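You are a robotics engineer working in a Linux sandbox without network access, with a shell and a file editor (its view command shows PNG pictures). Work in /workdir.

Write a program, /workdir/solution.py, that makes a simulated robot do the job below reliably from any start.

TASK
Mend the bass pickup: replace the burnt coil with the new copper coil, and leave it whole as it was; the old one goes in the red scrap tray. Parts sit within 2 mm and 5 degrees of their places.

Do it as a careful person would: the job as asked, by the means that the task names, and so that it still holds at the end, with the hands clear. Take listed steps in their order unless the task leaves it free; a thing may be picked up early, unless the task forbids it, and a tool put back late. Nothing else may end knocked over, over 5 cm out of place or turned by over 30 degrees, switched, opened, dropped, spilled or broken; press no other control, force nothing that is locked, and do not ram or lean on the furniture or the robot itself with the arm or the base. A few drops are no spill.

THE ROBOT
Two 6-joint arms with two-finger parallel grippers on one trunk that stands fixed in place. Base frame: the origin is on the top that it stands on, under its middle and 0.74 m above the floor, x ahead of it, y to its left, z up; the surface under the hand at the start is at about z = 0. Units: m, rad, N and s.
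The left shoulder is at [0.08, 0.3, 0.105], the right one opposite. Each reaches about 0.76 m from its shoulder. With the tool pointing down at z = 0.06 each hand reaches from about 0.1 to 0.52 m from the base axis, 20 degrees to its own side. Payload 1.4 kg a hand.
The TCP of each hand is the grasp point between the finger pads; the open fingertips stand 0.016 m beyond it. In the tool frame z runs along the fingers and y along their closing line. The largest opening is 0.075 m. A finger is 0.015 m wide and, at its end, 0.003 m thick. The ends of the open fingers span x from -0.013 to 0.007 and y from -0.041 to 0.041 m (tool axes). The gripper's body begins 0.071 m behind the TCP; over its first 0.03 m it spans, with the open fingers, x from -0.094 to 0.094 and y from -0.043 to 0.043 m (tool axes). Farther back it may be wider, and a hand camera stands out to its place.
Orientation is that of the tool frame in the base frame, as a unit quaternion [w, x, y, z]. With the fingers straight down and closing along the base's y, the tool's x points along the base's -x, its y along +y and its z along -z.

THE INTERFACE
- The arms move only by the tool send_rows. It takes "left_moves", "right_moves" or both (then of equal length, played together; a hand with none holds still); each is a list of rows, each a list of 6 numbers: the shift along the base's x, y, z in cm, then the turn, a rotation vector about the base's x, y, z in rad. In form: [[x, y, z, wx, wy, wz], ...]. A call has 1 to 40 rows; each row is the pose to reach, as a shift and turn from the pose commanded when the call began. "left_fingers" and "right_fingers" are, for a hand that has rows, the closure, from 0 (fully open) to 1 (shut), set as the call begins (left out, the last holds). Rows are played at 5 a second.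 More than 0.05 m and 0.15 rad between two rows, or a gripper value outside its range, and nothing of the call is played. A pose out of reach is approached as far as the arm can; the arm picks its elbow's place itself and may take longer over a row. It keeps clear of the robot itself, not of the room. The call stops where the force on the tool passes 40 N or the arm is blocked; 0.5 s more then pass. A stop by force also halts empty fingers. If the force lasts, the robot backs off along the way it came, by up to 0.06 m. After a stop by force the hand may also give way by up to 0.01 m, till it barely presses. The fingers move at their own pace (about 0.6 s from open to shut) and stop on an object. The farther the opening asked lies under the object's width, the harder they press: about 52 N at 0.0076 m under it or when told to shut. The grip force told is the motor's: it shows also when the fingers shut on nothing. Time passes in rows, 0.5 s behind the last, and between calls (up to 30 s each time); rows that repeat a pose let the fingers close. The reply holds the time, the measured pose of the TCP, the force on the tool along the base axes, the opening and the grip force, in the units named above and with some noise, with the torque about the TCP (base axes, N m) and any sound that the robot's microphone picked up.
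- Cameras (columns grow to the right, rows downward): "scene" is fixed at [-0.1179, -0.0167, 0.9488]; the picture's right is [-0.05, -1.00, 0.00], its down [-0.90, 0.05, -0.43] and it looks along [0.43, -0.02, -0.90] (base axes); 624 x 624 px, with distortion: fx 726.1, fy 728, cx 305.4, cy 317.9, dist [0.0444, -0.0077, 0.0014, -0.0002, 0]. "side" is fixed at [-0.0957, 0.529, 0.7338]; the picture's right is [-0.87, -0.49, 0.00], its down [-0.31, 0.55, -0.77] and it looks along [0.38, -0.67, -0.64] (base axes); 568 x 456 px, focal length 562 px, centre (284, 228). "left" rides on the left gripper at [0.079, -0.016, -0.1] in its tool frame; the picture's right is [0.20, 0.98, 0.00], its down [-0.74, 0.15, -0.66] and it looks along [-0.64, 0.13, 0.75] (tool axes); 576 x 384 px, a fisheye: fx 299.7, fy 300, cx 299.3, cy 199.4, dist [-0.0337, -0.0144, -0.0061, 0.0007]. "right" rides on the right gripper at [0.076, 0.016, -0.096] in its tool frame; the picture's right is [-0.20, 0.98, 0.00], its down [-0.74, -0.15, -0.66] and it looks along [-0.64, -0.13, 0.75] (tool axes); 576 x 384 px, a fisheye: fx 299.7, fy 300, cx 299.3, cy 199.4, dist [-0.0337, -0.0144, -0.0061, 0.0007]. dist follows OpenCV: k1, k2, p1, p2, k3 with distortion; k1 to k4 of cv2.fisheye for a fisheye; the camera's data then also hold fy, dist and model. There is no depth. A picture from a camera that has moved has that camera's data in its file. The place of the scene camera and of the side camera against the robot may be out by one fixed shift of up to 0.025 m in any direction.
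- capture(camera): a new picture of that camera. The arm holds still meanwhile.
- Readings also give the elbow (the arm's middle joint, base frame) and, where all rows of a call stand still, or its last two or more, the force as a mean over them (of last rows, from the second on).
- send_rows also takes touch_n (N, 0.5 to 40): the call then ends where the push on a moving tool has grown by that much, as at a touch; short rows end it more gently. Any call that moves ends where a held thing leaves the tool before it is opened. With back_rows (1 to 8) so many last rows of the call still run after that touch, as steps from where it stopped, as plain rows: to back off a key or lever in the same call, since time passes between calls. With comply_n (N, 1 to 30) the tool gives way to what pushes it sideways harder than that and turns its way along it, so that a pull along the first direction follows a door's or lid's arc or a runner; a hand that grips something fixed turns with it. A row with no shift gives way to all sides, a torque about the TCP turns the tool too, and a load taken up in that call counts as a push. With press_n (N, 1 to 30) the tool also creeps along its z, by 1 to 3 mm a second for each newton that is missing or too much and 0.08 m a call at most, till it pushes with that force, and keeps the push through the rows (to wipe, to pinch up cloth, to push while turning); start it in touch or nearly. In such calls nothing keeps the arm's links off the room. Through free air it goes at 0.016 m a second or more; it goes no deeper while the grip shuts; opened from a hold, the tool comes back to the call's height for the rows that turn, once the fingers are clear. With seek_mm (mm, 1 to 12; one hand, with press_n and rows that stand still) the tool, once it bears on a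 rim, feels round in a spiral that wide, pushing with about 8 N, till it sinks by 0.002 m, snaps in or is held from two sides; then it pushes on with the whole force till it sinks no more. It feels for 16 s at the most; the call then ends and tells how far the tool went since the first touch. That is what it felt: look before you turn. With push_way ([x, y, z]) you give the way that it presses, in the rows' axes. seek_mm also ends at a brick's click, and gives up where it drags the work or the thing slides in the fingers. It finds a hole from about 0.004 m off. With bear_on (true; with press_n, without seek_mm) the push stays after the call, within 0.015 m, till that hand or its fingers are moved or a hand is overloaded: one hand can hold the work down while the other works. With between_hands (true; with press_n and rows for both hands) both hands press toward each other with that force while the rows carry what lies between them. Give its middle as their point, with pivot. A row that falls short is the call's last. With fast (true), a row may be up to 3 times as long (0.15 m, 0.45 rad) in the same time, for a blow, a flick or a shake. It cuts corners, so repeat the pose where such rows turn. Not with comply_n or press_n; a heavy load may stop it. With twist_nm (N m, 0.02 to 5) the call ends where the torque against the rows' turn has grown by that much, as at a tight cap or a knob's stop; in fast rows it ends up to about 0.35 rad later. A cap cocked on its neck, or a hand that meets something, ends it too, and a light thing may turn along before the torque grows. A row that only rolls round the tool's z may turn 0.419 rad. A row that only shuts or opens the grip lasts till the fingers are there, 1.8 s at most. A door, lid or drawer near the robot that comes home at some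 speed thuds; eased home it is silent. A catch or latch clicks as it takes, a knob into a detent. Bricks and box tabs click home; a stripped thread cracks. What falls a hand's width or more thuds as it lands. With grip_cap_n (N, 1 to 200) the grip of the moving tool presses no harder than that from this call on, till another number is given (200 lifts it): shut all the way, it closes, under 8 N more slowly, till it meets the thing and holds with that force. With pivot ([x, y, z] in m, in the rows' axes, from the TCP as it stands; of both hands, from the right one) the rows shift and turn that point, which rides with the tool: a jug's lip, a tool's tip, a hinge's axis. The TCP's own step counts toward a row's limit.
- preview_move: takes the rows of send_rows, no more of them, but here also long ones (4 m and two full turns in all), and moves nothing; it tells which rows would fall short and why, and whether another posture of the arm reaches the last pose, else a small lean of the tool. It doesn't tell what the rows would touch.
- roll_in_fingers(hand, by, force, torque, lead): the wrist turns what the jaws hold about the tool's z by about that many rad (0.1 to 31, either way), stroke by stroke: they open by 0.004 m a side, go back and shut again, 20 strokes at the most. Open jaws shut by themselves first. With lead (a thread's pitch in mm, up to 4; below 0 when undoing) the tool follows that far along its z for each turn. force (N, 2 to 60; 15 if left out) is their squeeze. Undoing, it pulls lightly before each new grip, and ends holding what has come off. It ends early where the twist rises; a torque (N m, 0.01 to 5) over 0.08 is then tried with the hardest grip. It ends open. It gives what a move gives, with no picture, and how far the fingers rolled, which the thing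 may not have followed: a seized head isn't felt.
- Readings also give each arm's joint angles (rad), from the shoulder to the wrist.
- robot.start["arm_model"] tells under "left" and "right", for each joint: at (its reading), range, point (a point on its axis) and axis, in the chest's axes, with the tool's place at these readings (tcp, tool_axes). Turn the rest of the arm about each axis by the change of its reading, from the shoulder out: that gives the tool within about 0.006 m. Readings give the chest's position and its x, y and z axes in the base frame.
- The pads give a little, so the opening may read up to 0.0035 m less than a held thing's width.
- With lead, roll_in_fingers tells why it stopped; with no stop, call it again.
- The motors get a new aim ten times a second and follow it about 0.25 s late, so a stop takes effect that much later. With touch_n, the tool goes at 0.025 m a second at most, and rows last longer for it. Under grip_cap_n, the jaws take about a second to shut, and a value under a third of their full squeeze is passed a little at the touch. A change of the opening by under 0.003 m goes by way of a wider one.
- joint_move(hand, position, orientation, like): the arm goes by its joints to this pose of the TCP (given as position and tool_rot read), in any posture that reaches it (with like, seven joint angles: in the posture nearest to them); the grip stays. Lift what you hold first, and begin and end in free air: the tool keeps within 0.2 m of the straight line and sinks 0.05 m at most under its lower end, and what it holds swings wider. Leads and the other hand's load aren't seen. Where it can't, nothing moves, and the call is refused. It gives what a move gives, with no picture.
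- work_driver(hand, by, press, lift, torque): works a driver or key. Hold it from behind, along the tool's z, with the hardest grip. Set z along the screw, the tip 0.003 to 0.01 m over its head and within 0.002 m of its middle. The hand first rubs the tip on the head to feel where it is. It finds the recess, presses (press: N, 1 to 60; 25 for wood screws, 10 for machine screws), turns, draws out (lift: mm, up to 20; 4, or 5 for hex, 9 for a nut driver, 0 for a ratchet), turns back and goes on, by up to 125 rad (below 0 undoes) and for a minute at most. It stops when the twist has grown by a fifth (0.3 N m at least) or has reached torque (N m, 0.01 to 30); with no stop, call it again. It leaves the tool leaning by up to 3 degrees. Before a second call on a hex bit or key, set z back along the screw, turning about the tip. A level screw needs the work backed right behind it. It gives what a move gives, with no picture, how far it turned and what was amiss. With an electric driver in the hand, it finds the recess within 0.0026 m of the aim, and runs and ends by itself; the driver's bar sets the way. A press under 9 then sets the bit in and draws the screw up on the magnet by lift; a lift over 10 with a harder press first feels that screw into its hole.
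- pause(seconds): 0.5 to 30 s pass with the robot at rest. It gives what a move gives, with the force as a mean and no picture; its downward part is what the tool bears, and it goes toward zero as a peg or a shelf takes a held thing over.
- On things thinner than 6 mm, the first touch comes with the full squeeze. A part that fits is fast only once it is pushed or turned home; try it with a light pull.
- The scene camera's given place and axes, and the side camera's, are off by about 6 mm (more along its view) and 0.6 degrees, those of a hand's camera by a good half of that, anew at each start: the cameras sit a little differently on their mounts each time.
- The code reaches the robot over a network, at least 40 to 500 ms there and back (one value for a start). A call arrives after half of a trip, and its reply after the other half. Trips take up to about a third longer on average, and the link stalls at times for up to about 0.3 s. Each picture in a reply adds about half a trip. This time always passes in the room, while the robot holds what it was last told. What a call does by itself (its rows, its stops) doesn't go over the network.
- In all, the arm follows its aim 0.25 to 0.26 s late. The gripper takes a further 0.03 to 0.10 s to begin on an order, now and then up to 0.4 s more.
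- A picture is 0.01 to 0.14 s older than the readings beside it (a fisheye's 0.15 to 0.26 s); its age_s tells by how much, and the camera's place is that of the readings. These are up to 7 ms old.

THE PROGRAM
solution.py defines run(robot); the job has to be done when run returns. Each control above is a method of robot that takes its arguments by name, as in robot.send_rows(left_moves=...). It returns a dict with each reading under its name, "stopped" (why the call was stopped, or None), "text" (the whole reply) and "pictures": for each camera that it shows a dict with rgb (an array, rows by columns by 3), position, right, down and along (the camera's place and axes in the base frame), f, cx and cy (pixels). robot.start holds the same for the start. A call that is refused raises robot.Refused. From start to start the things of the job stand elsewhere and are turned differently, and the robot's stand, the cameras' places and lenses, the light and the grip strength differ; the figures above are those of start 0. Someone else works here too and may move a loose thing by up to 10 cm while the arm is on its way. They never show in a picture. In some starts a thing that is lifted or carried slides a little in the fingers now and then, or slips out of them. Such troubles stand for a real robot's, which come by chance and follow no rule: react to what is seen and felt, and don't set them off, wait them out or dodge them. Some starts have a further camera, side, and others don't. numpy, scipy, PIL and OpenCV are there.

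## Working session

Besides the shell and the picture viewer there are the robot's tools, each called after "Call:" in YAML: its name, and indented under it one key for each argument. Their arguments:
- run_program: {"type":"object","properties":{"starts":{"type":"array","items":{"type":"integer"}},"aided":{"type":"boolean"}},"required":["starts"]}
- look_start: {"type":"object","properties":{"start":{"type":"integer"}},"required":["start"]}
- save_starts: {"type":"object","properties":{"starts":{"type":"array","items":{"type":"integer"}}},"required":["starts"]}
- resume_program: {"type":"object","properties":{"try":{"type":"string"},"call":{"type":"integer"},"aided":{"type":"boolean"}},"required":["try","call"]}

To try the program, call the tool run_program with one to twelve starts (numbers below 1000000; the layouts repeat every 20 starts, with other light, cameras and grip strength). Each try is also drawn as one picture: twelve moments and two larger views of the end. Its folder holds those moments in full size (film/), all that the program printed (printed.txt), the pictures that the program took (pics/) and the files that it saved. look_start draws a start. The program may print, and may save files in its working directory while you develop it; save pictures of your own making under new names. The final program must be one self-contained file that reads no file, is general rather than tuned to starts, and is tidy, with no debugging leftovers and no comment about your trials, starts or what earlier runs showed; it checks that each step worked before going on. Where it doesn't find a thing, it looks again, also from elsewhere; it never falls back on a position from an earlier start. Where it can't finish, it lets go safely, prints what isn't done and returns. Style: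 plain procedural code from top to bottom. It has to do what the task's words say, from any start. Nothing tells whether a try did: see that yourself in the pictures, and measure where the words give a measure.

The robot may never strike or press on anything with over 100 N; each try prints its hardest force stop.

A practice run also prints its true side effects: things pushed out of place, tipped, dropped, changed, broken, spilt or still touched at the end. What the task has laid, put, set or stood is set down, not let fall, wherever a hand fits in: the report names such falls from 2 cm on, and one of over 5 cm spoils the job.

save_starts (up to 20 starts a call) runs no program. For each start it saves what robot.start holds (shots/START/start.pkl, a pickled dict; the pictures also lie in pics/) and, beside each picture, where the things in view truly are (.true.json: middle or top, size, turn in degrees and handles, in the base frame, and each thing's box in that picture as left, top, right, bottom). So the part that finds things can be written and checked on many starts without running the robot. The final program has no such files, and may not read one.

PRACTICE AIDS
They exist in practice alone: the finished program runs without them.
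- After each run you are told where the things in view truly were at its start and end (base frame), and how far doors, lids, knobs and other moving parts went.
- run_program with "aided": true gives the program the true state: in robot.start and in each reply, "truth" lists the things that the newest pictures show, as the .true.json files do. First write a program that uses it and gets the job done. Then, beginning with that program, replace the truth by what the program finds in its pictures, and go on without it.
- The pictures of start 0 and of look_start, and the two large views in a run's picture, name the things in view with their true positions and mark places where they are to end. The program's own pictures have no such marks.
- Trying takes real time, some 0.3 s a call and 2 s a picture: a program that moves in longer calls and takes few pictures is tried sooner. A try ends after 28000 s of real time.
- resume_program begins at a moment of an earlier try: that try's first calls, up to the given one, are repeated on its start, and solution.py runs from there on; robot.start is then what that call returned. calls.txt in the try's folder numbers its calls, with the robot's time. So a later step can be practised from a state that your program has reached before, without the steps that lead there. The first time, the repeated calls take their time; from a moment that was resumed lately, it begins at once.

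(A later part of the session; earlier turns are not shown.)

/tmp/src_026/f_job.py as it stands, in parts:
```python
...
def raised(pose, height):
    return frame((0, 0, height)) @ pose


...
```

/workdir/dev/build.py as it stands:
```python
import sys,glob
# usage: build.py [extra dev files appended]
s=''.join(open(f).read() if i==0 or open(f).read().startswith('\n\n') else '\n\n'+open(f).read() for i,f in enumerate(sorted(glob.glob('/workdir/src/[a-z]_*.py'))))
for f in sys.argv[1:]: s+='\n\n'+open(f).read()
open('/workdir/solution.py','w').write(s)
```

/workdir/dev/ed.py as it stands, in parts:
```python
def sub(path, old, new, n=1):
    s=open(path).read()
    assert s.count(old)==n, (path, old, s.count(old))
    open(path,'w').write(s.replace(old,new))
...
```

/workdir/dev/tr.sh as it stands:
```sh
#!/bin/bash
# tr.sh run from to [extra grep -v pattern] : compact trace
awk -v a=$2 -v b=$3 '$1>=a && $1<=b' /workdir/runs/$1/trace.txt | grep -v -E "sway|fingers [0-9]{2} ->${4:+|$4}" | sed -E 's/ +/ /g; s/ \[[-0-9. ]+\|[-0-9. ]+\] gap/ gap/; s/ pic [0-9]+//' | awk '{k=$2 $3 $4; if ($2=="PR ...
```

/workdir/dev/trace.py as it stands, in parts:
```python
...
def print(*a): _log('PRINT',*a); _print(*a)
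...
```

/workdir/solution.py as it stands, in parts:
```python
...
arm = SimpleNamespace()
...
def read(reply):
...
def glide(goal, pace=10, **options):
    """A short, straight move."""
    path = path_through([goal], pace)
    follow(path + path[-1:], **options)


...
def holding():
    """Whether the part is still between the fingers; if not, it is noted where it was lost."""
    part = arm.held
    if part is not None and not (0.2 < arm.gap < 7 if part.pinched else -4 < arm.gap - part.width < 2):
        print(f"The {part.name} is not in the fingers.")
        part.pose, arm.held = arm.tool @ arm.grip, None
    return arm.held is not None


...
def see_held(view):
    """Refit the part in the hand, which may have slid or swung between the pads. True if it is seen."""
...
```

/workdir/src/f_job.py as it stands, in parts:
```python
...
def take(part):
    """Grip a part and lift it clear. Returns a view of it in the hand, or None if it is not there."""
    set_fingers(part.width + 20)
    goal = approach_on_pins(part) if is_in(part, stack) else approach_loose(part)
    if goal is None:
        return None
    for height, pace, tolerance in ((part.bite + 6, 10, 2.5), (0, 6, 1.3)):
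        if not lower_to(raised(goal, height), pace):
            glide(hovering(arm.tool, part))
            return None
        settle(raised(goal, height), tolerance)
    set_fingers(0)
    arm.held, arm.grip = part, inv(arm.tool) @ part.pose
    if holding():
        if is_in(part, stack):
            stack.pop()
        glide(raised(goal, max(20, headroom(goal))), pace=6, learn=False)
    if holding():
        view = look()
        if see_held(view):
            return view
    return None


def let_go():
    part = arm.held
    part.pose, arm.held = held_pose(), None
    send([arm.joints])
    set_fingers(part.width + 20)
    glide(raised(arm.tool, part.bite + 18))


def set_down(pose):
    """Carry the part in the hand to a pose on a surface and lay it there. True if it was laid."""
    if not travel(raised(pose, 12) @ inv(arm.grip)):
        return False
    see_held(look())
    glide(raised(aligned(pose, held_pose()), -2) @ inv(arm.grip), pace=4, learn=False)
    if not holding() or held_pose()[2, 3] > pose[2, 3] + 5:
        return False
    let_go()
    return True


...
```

```bash
cd /workdir && cp -r src /tmp/src_ctx9 && python3 - <<'EOF'
exec(open('dev/ed.py').read())
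sub(E,"    if part is not None and not (0.2 < arm.gap < 7 if part.pinched else -4 < arm.gap - part.width < 2):","    if part is not None and not -4 < arm.gap - part.width < 2:")
sub(F,"""        if see_held(view):
            return view
    return None
""","""        if see_held(view):
            return view
        if part.pinched:                # the opening does not tell a thin rim from nothing
            glide(raised(goal, part.bite), pace=6, learn=False)
            let_go()
    return None
""")
EOF
python3 - <<'EOF'
import re
s=open('/workdir/src/f_job.py').read()
a=s.index('def let_go'); b=s.index('def set_down')
print(s[a:b])
EOF
cat dev/resume.py | head -40; python3 dev/build.py dev/trace.py dev/resume.py; wc -l solution.py
```

```text
def let_go():
    part = arm.held
    part.pose, arm.held = held_pose(), None
    send([arm.joints])
    set_fingers(part.width + 20)
    glide(raised(arm.tool, part.bite + 18))




_ST={'model': {'right': {'at': [0.00977, 0.45326, 0.0, 1.28578, 1.42454, 1.55666, 0.01693], 'range': [[-2.58309, 3.01942], [-1.53589, 2.05949], [0.0, 0.0], [0.03491, 3.05433], [-1.53589, 1.53589], [0.03491, 3.10669], [-2.05949, 2.05949]], 'point': [[0.06, -0.3, -0.0409], [0.08, -0.2998, 0.0], [0.08, -0.2998, 0.0], [0.1956, -0.2986, 0.2374], [0.4472, -0.2962, 0.2555], [0.485, -0.2958, 0.1807], [0.4448, -0.2957, 0.1463]], 'axis': [[0.0, 0.0, 1.0], [-0.0098, 1.0, 0.0], [0.0, 0.0, 0.0], [-0.0098, 1.0, 0.0], [-0.0098, 1.0, 0.0], [-0.9997, -0.0098, 0.0218], [-0.022, 0.0139, -0.9997]], 'slides': [False, False, False, False, False, False, False], 'tcp': [0.3979, -0.2936, 0.0163], 'tool_axes': [[-0.9997, 0.0071, 0.0221], [0.0074, 0.9999, 0.0137], [-0.022, 0.0139, -0.9997]]}}, 'chest': [0.0, 0.0001, 0.105], 'off': [0.0, -0.0024, 0.00311, -0.02621, 0.02463,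 -0.03129], 'play': [0.00791, 0.014369999999999999, 0.0146, 0.00945, 0.015300000000000001, 0.012230000000000001], 'mount': [[-0.20923160453106143, -0.7385900037659676, -0.6408642149491148, 77.47021734811509], [0.9778451812211284, -0.16231901684849467, -0.13217919023793737, 19.043006507176614], [-0.00639822068830193, -0.6543220484641532, 0.7561889444217614, -101.69561613902133], [0.0, 0.0, 0.0, 1.0]], 'holder': [[-0.005284543519563145, 0.9999859105426503, -0.0005023106378582025, 274.7422761700902], [-0.9999831120161067, -0.005285742283767594, -0.0024159079228351188, -117.87920345145051], [-0.0024185289685815263, 0.0004895351842867655, 0.9999969555318312, -0.0808120721602758], [0.0, 0.0, 0.0, 1.0]], 'poses': {'holder': [[-0.005284543519563145, 0.9999859105426503, -0.0005023106378582025, 274.7422761700902], [-0.9999831120161067, -0.005285742283767594, -0.0024159079228351188, -117.87920345145051], [-0.0024185289685815263, 0.0004895351842867655, 0.9999969555318312, -0.0808120721602758], [0.0, 0.0, 0.0, 1.0]], 'scrap tray': [[0.9999588574454236, 0.008992441656269749, -0.0011913897353837786, 287.4248113637992], [-0.008990933141691002, 0.999958779911156, 0.0012655432957341217, -279.6967198231826], [0.0012027209504434503, -0.0012547795225933804, 0.999998489494192, -0.960870033506536], [0.0, 0.0, 0.0, 1.0]], 'copper coil': [[0.6695813820431998, 0.7426767473121434, 0.009592800580285528, 208.91528162492168], [-0.7425987849481801, 0.66965008945007, -0.010761147382966817, 40.33484129630245], [-0.014415873702393318, 8.186188188717148e-05, 0.9998960825425955, 0.43715093432100727], [0.0, 0.0, 0.0, 1.0]], 'cover': [[-0.010381343093642368, 0.999944908675624, 0.0015515570465739967, 375.78358495678594], [-0.9999399795997218, -0.01038670126647429, 0.0034862063779010897, -139.02850446299178],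 [0.0035021298777153887, -0.001515272416994846, 0.9999927194914081, 0.056550560060718943], [0.0, 0.0, 0.0, 1.0]], 'white coil': [[0.04225022547134884, 0.9991065526142197, -0.0010074576668048464, 194.0747862219907], [-0.999097651511496, 0.042254182285048576, 0.004297304228885234, -123.23969200977278], [0.004336034113553796, 0.000824986516312494, 0.9999902590552644, 0.9437889745191358], [0.0, 0.0, 0.0, 1.0]], 'steel screen': [[0.014025161559581549, -0.9999014533000361, 0.0006152493021270395, 376.1350839086689], [0.9998839949923344, 0.01402125566599118, -0.0059498695547461275, -31.632381999398962], [0.005940656646972862, 0.00069862581189083, 0.9999821101002642, -1.3098747578486014], [0.0, 0.0, 0.0, 1.0]], 'burnt coil': [[-0.999991677983172, -0.004031079293811748, 0.0006279841767047575, 287.4041044125988], [0.004034148017050552, -0.9999795394731783, 0.004964502471117546, -279.0523972610215], [0.0006079590247022009, 0.004966994537565713, 0.9999874795971634, 2.7842892004912283], [0.0, 0.0, 0.0, 1.0]]}, 'stack': ['copper coil']}
def _run(robot):
    robot.start=dict(robot.start); robot.start['arm_model']=_ST['model']; robot.start['chest position']=_ST['chest']
    start_arm(robot); arm.offsets=np.array(_ST['off']); arm.play=np.array(_ST['play']); arm.mount=np.array(_ST['mount']); arm.held=None
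    read(robot.start); send([arm.joints])
    HOLDER.pose=np.array(_ST['holder']); HOLDER.reversed=False; HOLDER.known=True
    stack[:]=[p for n in _ST['stack'] for p in PARTS if p.name==n]
    for p in PARTS+[TRAY]: p.pose=seat_of(p) if is_in(p,stack) or p.name not in _ST['poses'] else np.array(_ST['poses'][p.name])
    part=[p for p in PARTS if p.name=='steel screen'][0]
    origin=part.pose; part.pose=level(*arm.tool[:2,3],0,heading_of(arm.tool))
    set_fingers(part.width+20); locate(part); bring(part,fit,is_fitted); print('done')
1594 solution.py
```

```bash
cd /workdir && cat src/c_vision.py
```

```text
# ---------------------------------------------------------------- pictures

def given_place(picture):
    axes = np.column_stack([picture["right"], picture["down"], picture["along"]])
    return frame(np.array(picture["position"]) * 1000, Rotation.from_matrix(axes).as_rotvec())


def new_view(picture, place):
    """A picture made ready for measuring; place is the camera's pose."""
    rgb = cv2.GaussianBlur(picture["rgb"].astype(np.float32), (3, 3), 0.45)
    height, width = rgb.shape[:2]
    view = SimpleNamespace(rgb=rgb, place=place, size=np.array([width, height]),
                           focal=np.array([picture["f"], picture.get("fy", picture["f"])]),
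                           centre=np.array([picture["cx"], picture["cy"]]),
                           fisheye=picture.get("model") == "fisheye",
                           dist=np.r_[picture.get("dist", []), np.zeros(5)], hidden=[])
    rows = slice(0, height // 2) if view.fisheye else slice(height // 4, 3 * height // 4)
    pixels = rgb[rows, width // 6:5 * width // 6].reshape(-1, 3)[::5] + 4
    grey = pixels[(np.abs(np.log(pixels[:, 0] / pixels[:, 2])) < 0.35) & (pixels[:, 1] > 55)]
    view.table = np.median(grey if len(grey) > 50 else pixels, axis=0)
    return view


def project(view, points, pose=np.eye(4)):
    """Pixels of points given in the frame of pose."""
    P = apply(inv(view.place) @ pose, points)
    k = view.dist
    if view.fisheye:
        r = np.hypot(P[..., :1], P[..., 1:2]) + 1e-9
        t = np.minimum(np.arctan2(r, P[..., 2:]), 1.45)
        flat = P[..., :2] / r * t * (1 + k[0] * t**2 + k[1] * t**4 + k[2] * t**6 + k[3] * t**8)
    else:
        flat = np.clip(P[..., :2] / np.maximum(P[..., 2:], 1), -1.5, 1.5)
        x, y = flat[..., :1], flat[..., 1:]
        r2 = x * x + y * y
        flat = flat * (1 + k[0] * r2 + k[1] * r2**2 + k[4] * r2**3) + np.concatenate(
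            [2 * k[2] * x * y + k[3] * (r2 + 2 * x * x), k[2] * (r2 + 2 * y * y) + 2 * k[3] * x * y], -1)
    return flat * view.focal + view.centre


def clear_at(view, pixels, bodies=()):
    """Which pixels lie in the picture and behind none of the convex bodies."""
    mask = np.zeros(view.size[::-1], np.uint8)
    for body in view.hidden + list(bodies):
        hull = cv2.convexHull(project(view, body).astype(np.float32)).round().astype(np.int32)
        cv2.fillConvexPoly(mask, hull, 1)
        cv2.polylines(mask, [hull], True, 1, 4)
    cell = np.clip(pixels.round().astype(int), 0, view.size - 1)
    inside = ((pixels > 3) & (pixels < view.size - 4)).all(-1)
    if view.fisheye:
        inside &= norm(pixels - view.centre, axis=-1) < 0.9 * view.focal[0]
    return inside & (mask[cell[..., 1], cell[..., 0]] == 0)


def colours_at(view, pixels):
    pixels = pixels.astype(np.float32)
    return cv2.remap(view.rgb, pixels[..., 0], pixels[..., 1], cv2.INTER_LINEAR, borderMode=cv2.BORDER_REPLICATE)


def ramp(value, zero, one):
    return np.clip((value - zero) / (one - zero), 0, 1)


def likeness(view, colours, thing):
    """From 0 to 1, how much colours look like the thing (the bare table for None)."""
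    relative = np.log((np.maximum(colours, 0) + 4) / view.table)
    light = relative[..., 1]
    red, blue = relative[..., 0] - light, relative[..., 2] - light
    if thing is HOLDER:
        return ramp(red - blue, 0.3, 0.5) * ramp(red, 0.55, 0.42) * ramp(light, -0.7, -0.4)
    if thing is TRAY:
        return ramp(red, 0.5, 0.75) * ramp(blue, -0.38, -0.25)
    if thing is COPPER:
        return ramp(red, 0.42, 0.56) * ramp(blue, -0.22, -0.36)
    if thing is COVER:
        return ramp(blue - red, 0.1, 0.3)
    if thing is BURNT:
        return ramp(light, -0.45, -0.75) * ramp(red - blue, 0.08, 0.25) * ramp(red, 0.8, 0.6)
    if thing is WHITE:
        return ramp(light + 4 * (red - blue), 0.15, 0.45) * ramp(red - blue, 0.45, 0.33) * ramp(light, -0.8, -0.5)
    if thing is SCREEN:
        return ramp(red - blue, -0.03, 0.04) * ramp(red - blue, 0.4, 0.25) * ramp(light, -1.2, -0.9) * ramp(light, 0.65, 0.42)
    return ramp(np.hypot(red, blue), 0.16, 0.09) * ramp(np.abs(light + 0.08), 0.5, 0.33)


def seen_points(view, outline, pose):
    """Outline points as seen from the camera: the foot of a wall that faces it is its silhouette."""
    eye = (inv(pose) @ view.place)[:3, 3]
    points = outline[:, :3].copy()
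    facing = ((eye - points) * outline[:, 3:6]).sum(1) > 0
    points[:, 2] -= outline[:, 6] * outline[:, 7] * facing
    return points, facing


def edge_offsets(view, pixels, normals, steps, reach, hue=0):
    """Distance along each normal to the nearest strong edge, and its strength; hue stresses a change of tint."""
    along = np.arange(-reach - 1, reach + 1.1, 0.5)
    tangents = normals[:, ::-1] * [-1, 1]
    at = (pixels[:, None, None] + along[:, None, None] * normals[:, None, None]
          + np.array([-0.7, 0.7])[:, None] * tangents[:, None, None])
    profile = np.stack([map_coordinates(view.rgb[..., c], [at[..., 1], at[..., 0]], order=3, prefilter=False)
                        for c in range(3)], -1).mean(2)
    fall = (profile[:, :-2] - profile[:, 2:]) * 100 / view.table[1]
    contrast = np.hypot(norm(fall, axis=2), hue * (fall[..., 0] - fall[..., 2]))
    strength = np.where(steps.any(1)[:, None], (fall * steps[:, None]).sum(2), contrast)
    before, here, after = strength[:, :-2], strength[:, 1:-1], strength[:, 2:]
    along = along[2:-2]
    merit = np.where((here >= before) & (here > after) & (here > 0), here, 0) ** 0.7 * np.exp(-(along / reach) ** 2)
    best = np.arange(len(pixels)), merit.argmax(1)
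    bend = np.minimum(before[best] - 2 * here[best] + after[best], -1e-6)
    fine = np.clip(0.25 * (before[best] - after[best]) / bend, -0.25, 0.25)
    return along[best[1]] + fine, np.where(merit[best] > 0, here[best], 0)


def measure_edges(view, thing, pose, bodies, reach):
    """Visible outline points of a thing, the pixels of their edges, the normals and the weights."""
    outline = thing.outline
    points, facing = seen_points(view, outline, pose)
    pixels = project(view, points, pose)
    way = project(view, points + 0.1 * np.cross([0, 0, 1], outline[:, 3:6]), pose) - pixels
    normals = way[:, ::-1] * [-1, 1] / (norm(way, axis=1)[:, None] + 1e-12)
    outward = project(view, points + 0.1 * outline[:, 3:6], pose) - pixels
    normals *= np.sign((normals * outward).sum(1))[:, None]
    wall = ((project(view, points - outline[:, 6:7] * [0, 0, 1], pose) - pixels) * normals).sum(1)
    sliver = facing & (outline[:, 7] == 0) & (wall > 0.6) & (wall < 3)
    use = clear_at(view, pixels, bodies) & ~sliver
    if use.sum() < 12:
        return None
    offsets, strength = edge_offsets(view, pixels[use], normals[use], outline[use, 8:], reach, 3 if thing is SCREEN else 0)
    return points[use], pixels[use] + offsets[:, None] * normals[use], normals[use], ramp(strength, 2, 12)


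def fit_pose(view, thing, pose, expected, spread, bodies=(), reaches=(5, 3, 2, 1.5)):
    """Pose at which a thing's outline lies on the picture's edges, and the share of it that does.

    spread tells how far (6 shifts and turns) the pose may lie from the expected one.
    """
    nudges = np.diag([0.02] * 3 + [0.0004] * 3)
    for reach in reaches:
        found = measure_edges(view, thing, pose, bodies, reach)
        if found is None:
            return pose, 0.0
        points, pixels, normals, weights = found
        for _ in range(3):
            miss, *moved = [((project(view, points, pose @ frame(d[:3], d[3:])) - pixels) * normals).sum(1)
                            for d in [np.zeros(6), *nudges]]
            slope = (np.array(moved) - miss).T / nudges.diagonal()
            weight = weights / (1 + (miss / (0.3 * reach)) ** 2) ** 2 / (0.45 * reach) ** 2
            change = -np.linalg.solve(slope.T @ (slope * weight[:, None]) + np.diag(1 / spread**2),
                                      slope.T @ (weight * miss) + offset_of(expected, pose) / spread**2)
            pose = pose @ frame(change[:3], change[3:])
    good = np.exp(-(miss / 0.8) ** 4) * ramp(weights, 0, 0.2)
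    return pose, float(good.sum() / max(len(good), 0.4 * len(thing.outline)))


def plan_view(view, centre, half, z, cell, bodies=()):
    """The picture laid flat on the level plane at height z: colours, and where they are valid."""
    steps = np.arange(-half, half + 1) * cell
    x, y = np.meshgrid(centre[0] + steps, centre[1] + steps)
    pixels = project(view, np.stack([x, y, np.full_like(x, z)], -1))
    return colours_at(view, pixels), clear_at(view, pixels, bodies)


def stencil(view, thing, pose, half, cell):
    """What a thing looks like in a plan view: edge directions, and its colour against its surroundings."""
    eye, z = view.place[:3, 3], pose[2, 3] + thing.face
    points = apply(pose, seen_points(view, thing.outline, pose)[0])
    flat = eye + (points - eye) * ((z - eye[2]) / (points[:, 2] - eye[2]))[:, None]
    cells = np.clip(((flat[:, :2] - pose[:2, 3]) / cell).round().astype(int) + half, 0, 2 * half)
    angles = 2 * (np.arctan2(thing.outline[:, 4], thing.outline[:, 3]) + heading_of(pose))
    marks = np.zeros((2 * half + 1, 2 * half + 1, 3), np.float32)
    np.add.at(marks, (cells[:, 1], cells[:, 0]), np.column_stack([np.cos(angles), np.sin(angles), 0 * angles]))
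    marks /= len(cells)
    steps = np.arange(-half, half + 1) * cell
    x, y = np.abs(np.tensordot(pose[:2, :2].T, np.meshgrid(steps, steps), 1))
    beyond = np.maximum(x - thing.length / 2, y - thing.width / 2)
    inner, outer = beyond < -1.5, (beyond > 1.5) & (beyond < 8)
    if thing is HOLDER:
        inner &= (x > 58) | (y > 15)
    marks[..., 2] = inner / inner.sum() - 0.5 * outer / outer.sum()
    return marks


def search(view, thing, centre, radius, headings, z=0.0, bodies=(), count=6):
    """The likeliest level poses of a thing with its foot at height z, the best first."""
    cell = 1.0 if view.fisheye and radius < 60 else 1.6
    half, free = int((np.hypot(thing.length, thing.width) / 2 + 12) / cell), int(radius / cell) + 1
    colours, valid = plan_view(view, centre, half + free, z + thing.face, cell, bodies)
    logs = cv2.GaussianBlur(np.log(colours + 25), (0, 0), 0.7)
    gx, gy = cv2.Sobel(logs, -1, 1, 0) / 8, cv2.Sobel(logs, -1, 0, 1) / 8
    cos2, sin2, power = (gx * gx - gy * gy).sum(2), (2 * gx * gy).sum(2), (gx * gx + gy * gy).sum(2)
    layers = np.dstack([cos2 / (power + 0.0015), sin2 / (power + 0.0015), likeness(view, colours, thing)])
    layers = cv2.GaussianBlur((layers * valid[..., None]).astype(np.float32), (0, 0), 0.7)
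    scores = np.array([cv2.matchTemplate(layers, stencil(view, thing, level(*centre[:2], z, heading), half, cell),
                                         cv2.TM_CCORR) for heading in headings])
    best, which = scores.max(0), scores.argmax(0)
    poses = []
    for _ in range(count):
        row, column = np.unravel_index(best.argmax(), best.shape)
        if best[row, column] > 0.2:
            poses.append(level(centre[0] + (column - free) * cell, centre[1] + (row - free) * cell,
                               z, headings[which[row, column]]))
        cv2.circle(best, (int(column), int(row)), int(max(4, radius / 8) / cell), -1, -1)
    return poses


def colour_share(view, thing, pose, bodies=()):
    """How much of the visible top of a thing has its colour."""
    y = 0.36 * thing.width if thing is HOLDER else 0.27 * thing.width
    points = [[(x, side * y, thing.face) for x in np.linspace(-0.44, 0.44, 19) * thing.length] for side in (1, -1)]
    pixels = project(view, points, pose)
    clear = clear_at(view, pixels, bodies)
    return float(likeness(view, colours_at(view, pixels), thing)[clear].mean()) if clear.sum() > 5 else 0.0


def shows_holes(view, pose, lines):
    """Whether a part's row of dark holes is seen along one of the lines (y, z) in the frame of pose."""
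    along = np.arange(-38, 39.0)
    points = [[(x + shift, y, z) for x in along] for shift in range(-6, 7, 2) for y, z in lines]
    light = colours_at(view, project(view, points, pose)).sum(-1)
    return (np.corrcoef(np.abs(along[:, None] - HOLES).min(1) < 3, light)[0, 1:] < -0.55).any()


def fit_mount(view, gap, given):
    """The hand camera's true pose on the tool, from the fingers' silhouettes, and the share that fits."""
    points, ways = map(np.vstack, zip(finger_points(1, gap), finger_points(-1, gap)))
    view.place = given
    pixels = project(view, points)
    way = project(view, points + 0.1 * ways) - pixels
    normals = way[:, ::-1] * [-1, 1] / norm(way, axis=1)[:, None]
    gy, gx = np.gradient(cv2.GaussianBlur(np.log(view.rgb.mean(2) + 10), (0, 0), 2))
    shifts = np.stack(np.meshgrid(*[np.arange(-15, 15.1, 1.2)] * 3), -1).reshape(-1, 3)
    u, v = np.clip(project(view, points[::2] - shifts[:, None]).round().astype(int), 0, view.size - 1).T
    rise = np.clip(gx[v, u] * normals[::2, :1] + gy[v, u] * normals[::2, 1:], -0.05, 0.08).mean(0)
    change = np.r_[shifts[rise.argmax()], 0, 0, 0]
    spread = np.array([5, 5, 5, 0.2 * DEG, 0.2 * DEG, 0.2 * DEG])

    def seen(change):
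        view.place = frame(change[:3]) @ given @ frame(turn=change[3:])
        return project(view, points)

    for reach in (5, 3, 2):
        pixels = seen(change)
        offsets, strength = edge_offsets(view, pixels, normals, np.full(points.shape, -0.58), reach)
        pixels += offsets[:, None] * normals
        weights = ramp(strength, 2, 12)
        change = least_squares(lambda c: np.r_[((seen(c) - pixels) * normals).sum(1) * weights / 0.4, c / spread],
                               change, loss="soft_l1", x_scale=spread).x
    miss = ((seen(change) - pixels) * normals).sum(1)
    return view.place, float(np.mean((np.abs(miss) < 0.7) & (weights > 0.1)))
```

Call:
resume_program:
  try: "033_start130"
  call: 203
  aided: true

```text
start 130: the program ran to its end; ended at 562 s after 77 calls; force stops 0; side effects: none; picture: runs/039_start130/film.png
truly, at the start (base frame, m): copper coil middle [0.158, -0.023, 0.006], turned -109.0 degrees; white taped coil middle [0.269, -0.115, 0.044], turned -90.0 degrees; blue pickup cover middle [0.269, -0.115, 0.039], turned -90.0 degrees; scrap top [0.284, -0.275, 0.004], turned 0.0 degrees; valve shield middle [0.379, 0.275, 0.03], turned -90.0 degrees; valve shield middle [0.439, 0.275, 0.03], turned -90.0 degrees; valve shield middle [0.379, 0.219, 0.03], turned -90.0 degrees; green pilot jewel middle [0.319, 0.275, 0.009], turned -90.0 degrees; valve shield middle [0.379, 0.163, 0.03], turned -90.0 degrees; red scrap tray middle [0.284, -0.275, 0.013], turned 0.0 degrees; pointer knob middle [0.259, 0.275, 0.008], turned -100.0 degrees; red fuse cap middle [0.319, 0.163, 0.01], turned -90.0 degrees; pointer knob middle [0.259, 0.219, 0.008], turned -145.0 degrees; red patch plug middle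 [0.31, -0.422, 0.007], turned -90.0 degrees; pointer knob middle [0.259, 0.163, 0.008], turned -60.0 degrees; pointer knob middle [0.199, 0.275, 0.008], turned -70.0 degrees
truly, at the end (base frame, m): copper coil middle [0.269, -0.115, 0.031], turned -90.0 degrees; steel screen middle [0.269, -0.115, 0.04], turned -90.0 degrees; white taped coil middle [0.187, -0.122, 0.007], turned -88.0 degrees; blue pickup cover middle [0.37, -0.134, 0.014], turned -90.0 degrees; burnt coil middle [0.283, -0.275, 0.01], turned 180.0 degrees; scrap top [0.284, -0.275, 0.004], turned 0.0 degrees; valve shield middle [0.379, 0.275, 0.03], turned -90.0 degrees; valve shield middle [0.439, 0.275, 0.03], turned -90.0 degrees; valve shield middle [0.379, 0.219, 0.03], turned -90.0 degrees; green pilot jewel middle [0.319, 0.275, 0.009], turned -90.0 degrees; valve shield middle [0.379, 0.163, 0.03], turned -90.0 degrees; pointer knob middle [0.259, 0.275, 0.008], turned -100.0 degrees; red scrap tray middle [0.284, -0.275, 0.013], turned 0.0 degrees; red fuse cap middle [0.319, 0.163, 0.01], turned -90.0 degrees; pointer knob middle [0.259, 0.219, 0.008], turned -145.0 degrees; pointer knob middle [0.259, 0.163, 0.008], turned -60.0 degrees
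done
```

```bash
cd /workdir && W=150 dev/tr.sh 039_start130 28 80
```

```text
 28 < choose_grip (array([[ -0. , 0.98, -0.2 , 254
 29 move (254.3 -118.0 74.4 h-90.1 t0.0) gap 41.9 t 462
 30 see steel screen (254.3 -116.8 23.6 h89.9 t11.0) 80/93 true [248, -115, 27] -90.0 10
 30 > screen_grip (254.3 -116.8 23.6 h-90.1 t11.0) 0
 30 < screen_grip (array([[ -0. , -1. , -0. , 244
 32 move (244.3 -116.8 50.7 h-90.1 t0.0) gap 21.1 t 466
 33 move (244.3 -116.8 40.0 h-90.1 t0.0) gap 21.1 t 467
 37 fingers 0 -> 0.0
 38 move (244.3 -116.8 80.3 h-90.1 t0.0) gap 0.0 t 483
 39 see steel screen (252.3 -113.6 55.9 h90.3 t1.1) grip[-1.18 10.04 -19.51 | -0.1 0.5 0.2] true [247, -111, 60] -90.0 1
 39 > fit view
 39 > park view
 39 > set_down (119.6 -92.7 0.0 h90.3 t0.0)
 40 move (109.5 -93.7 31.5 h-89.9 t0.5) gap 0.0 t 487
 41 see steel screen (118.9 -90.5 8.2 h90.6 t1.5) grip[-1.62 10.17 -19.97 | 0.1 1.6 0.5] true [114, -90, 12] -90.0 1
 42 move (109.4 -93.7 18.0 h-90.1 t1.6) gap 0.0 t 489
 45 move (108.5 -90.7 42.5 h-90.0 t0.6) gap 21.1 t 493
 45 < set_down True
 45 > locate steel screen
 46 see steel screen (118.9 -90.9 -1.0 h90.3 t1.1) 73/100 true [114, -90, 4] -90.0 0
 46 see steel screen* (120.7 -89.5 -0.5 h90.0 t0.9) 39/90 true [114, -90, 4] -90.0 0
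 46 > take steel screen
 48 move (119.0 -115.9 95.0 h-89.7 t0.0) gap 41.9 t 497
 49 see steel screen (120.6 -91.2 -0.7 h89.8 t0.9) 80/100 true [114, -90, 4] -90.0 0
 49 see white coil (192.9 -124.5 0.8 h-88.4 t0.3) 87/71/100 true [187, -122, 7] -88.0 0
 49 > choose_grip steel screen
 50 < choose_grip (array([[ -0. , 1. , 0.01, 120.57]
 51 move (120.6 -91.2 42.3 h-90.2 t0.0) gap 41.9 t 501
 52 see steel screen (119.0 -89.9 -0.5 h90.0 t1.1) 76/100 true [114, -90, 4] -90.0 0
 52 > screen_grip (119.0 -89.9 -0.5 h-90.0 t1.1) 0
 52 < screen_grip (array([[ 0. , -1. , -0. , 119.01]
 53 move (119.0 -89.9 28.5 h-90.0 t0.0) gap 41.9 t 503
 54 move (119.0 -89.9 17.8 h-90.0 t0.0) gap 41.9 t 504
 55 fingers 0 -> 20.8
 56 move (119.0 -89.9 55.7 h-90.0 t0.0) gap 20.8 t 509
 57 see steel screen (117.8 -90.1 35.4 h89.9 t1.2) grip[1.09 0.22 -17.39 | 0.1 0.9 0.1] true [113, -90, 39] -90.0 0
 57 > fit view
 58 move (274.4 -116.5 74.7 h-90.4 t0.8) gap 20.8 t 513
 58 > line_up 55.0
 59 see holder (276.2 -118.8 -0.3 h-90.6 t0.1) 96/100 
 59 see steel screen (274.3 -115.0 56.7 h89.5 t0.3) rel[-3.80 -1.86 57.07 | -0.0 0.2 0.1] grip[1.61 0.03 -16.50 | 0.2 0.7 -0.0] true [267, -111, 61] -
 63 see holder (275.6 -118.9 0.0 h-90.5 t0.1) 97/100 
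 63 see steel screen (276.5 -120.1 53.7 h89.3 t0.4) rel[1.07 1.02 53.62 | -0.3 -0.4 -0.3] grip[1.65 -0.04 -16.41 | -0.1 0.5 -0.0] true [270, -116, 58]
 66 see holder (275.0 -118.2 -0.2 h-90.4 t0.2) 97/100 
 66 see steel screen (275.4 -119.4 54.9 h89.6 t0.2) rel[1.12 0.55 55.05 | 0.1 -0.0 -0.1] grip[1.59 -0.03 -16.55 | -0.0 0.6 0.0] true [269, -116, 59] -
 69 see holder (275.0 -118.2 -0.3 h-90.4 t0.1) 98/100 
 69 see steel screen (274.8 -118.5 54.6 h89.6 t0.5) rel[0.22 -0.15 54.87 | 0.3 0.3 0.0] grip[1.46 0.15 -16.98 | 0.3 0.9 0.0] true [268, -116, 60] -90.
 69 < line_up True
 69 > slide_down steel screen
 72 < slide_down True
 73 see holder (275.1 -117.9 -0.1 h-90.4 t0.3) 93/100 
 73 see steel screen (274.9 -117.1 35.4 h89.6 t0.6) rel[-0.93 -0.09 35.50 | 0.5 -0.1 -0.1] grip[1.58 0.16 -16.57 | 0.4 0.8 -0.2] true [269, -114, 40] 
 73 see steel screen (274.9 -117.1 35.4 h89.6 t0.6) rel[-0.91 -0.10 35.53 | 0.5 -0.1 -0.1] grip[1.60 0.15 -16.53 | 0.4 0.7 -0.2] true [269, -114, 40] 
 76 move (274.8 -115.3 74.8 h-90.2 t0.7) gap 41.9 t 561
 76 > locate steel screen
 77 see holder (274.7 -118.2 0.3 h-90.4 t0.2) 97/100 
 77 see steel screen (274.4 -117.7 35.7 h-90.2 t0.2) 80/95 rel[-0.61 -0.28 35.43 | -0.0 0.1 0.2] true [269, -115, 40] -90.0 0
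 77 PRINT done
 77 offsets [ 0. -2.4 3.11 -26.21 24.63 -31.29] play [ 7.51 15.61 13.91 10.98 16.87 13.78] mount [ 77.47 19.04 -101.7 ]
```

```bash
cd /workdir && python3 dev/build.py dev/trace.py && wc -l solution.py
```

```text
1580 solution.py
```

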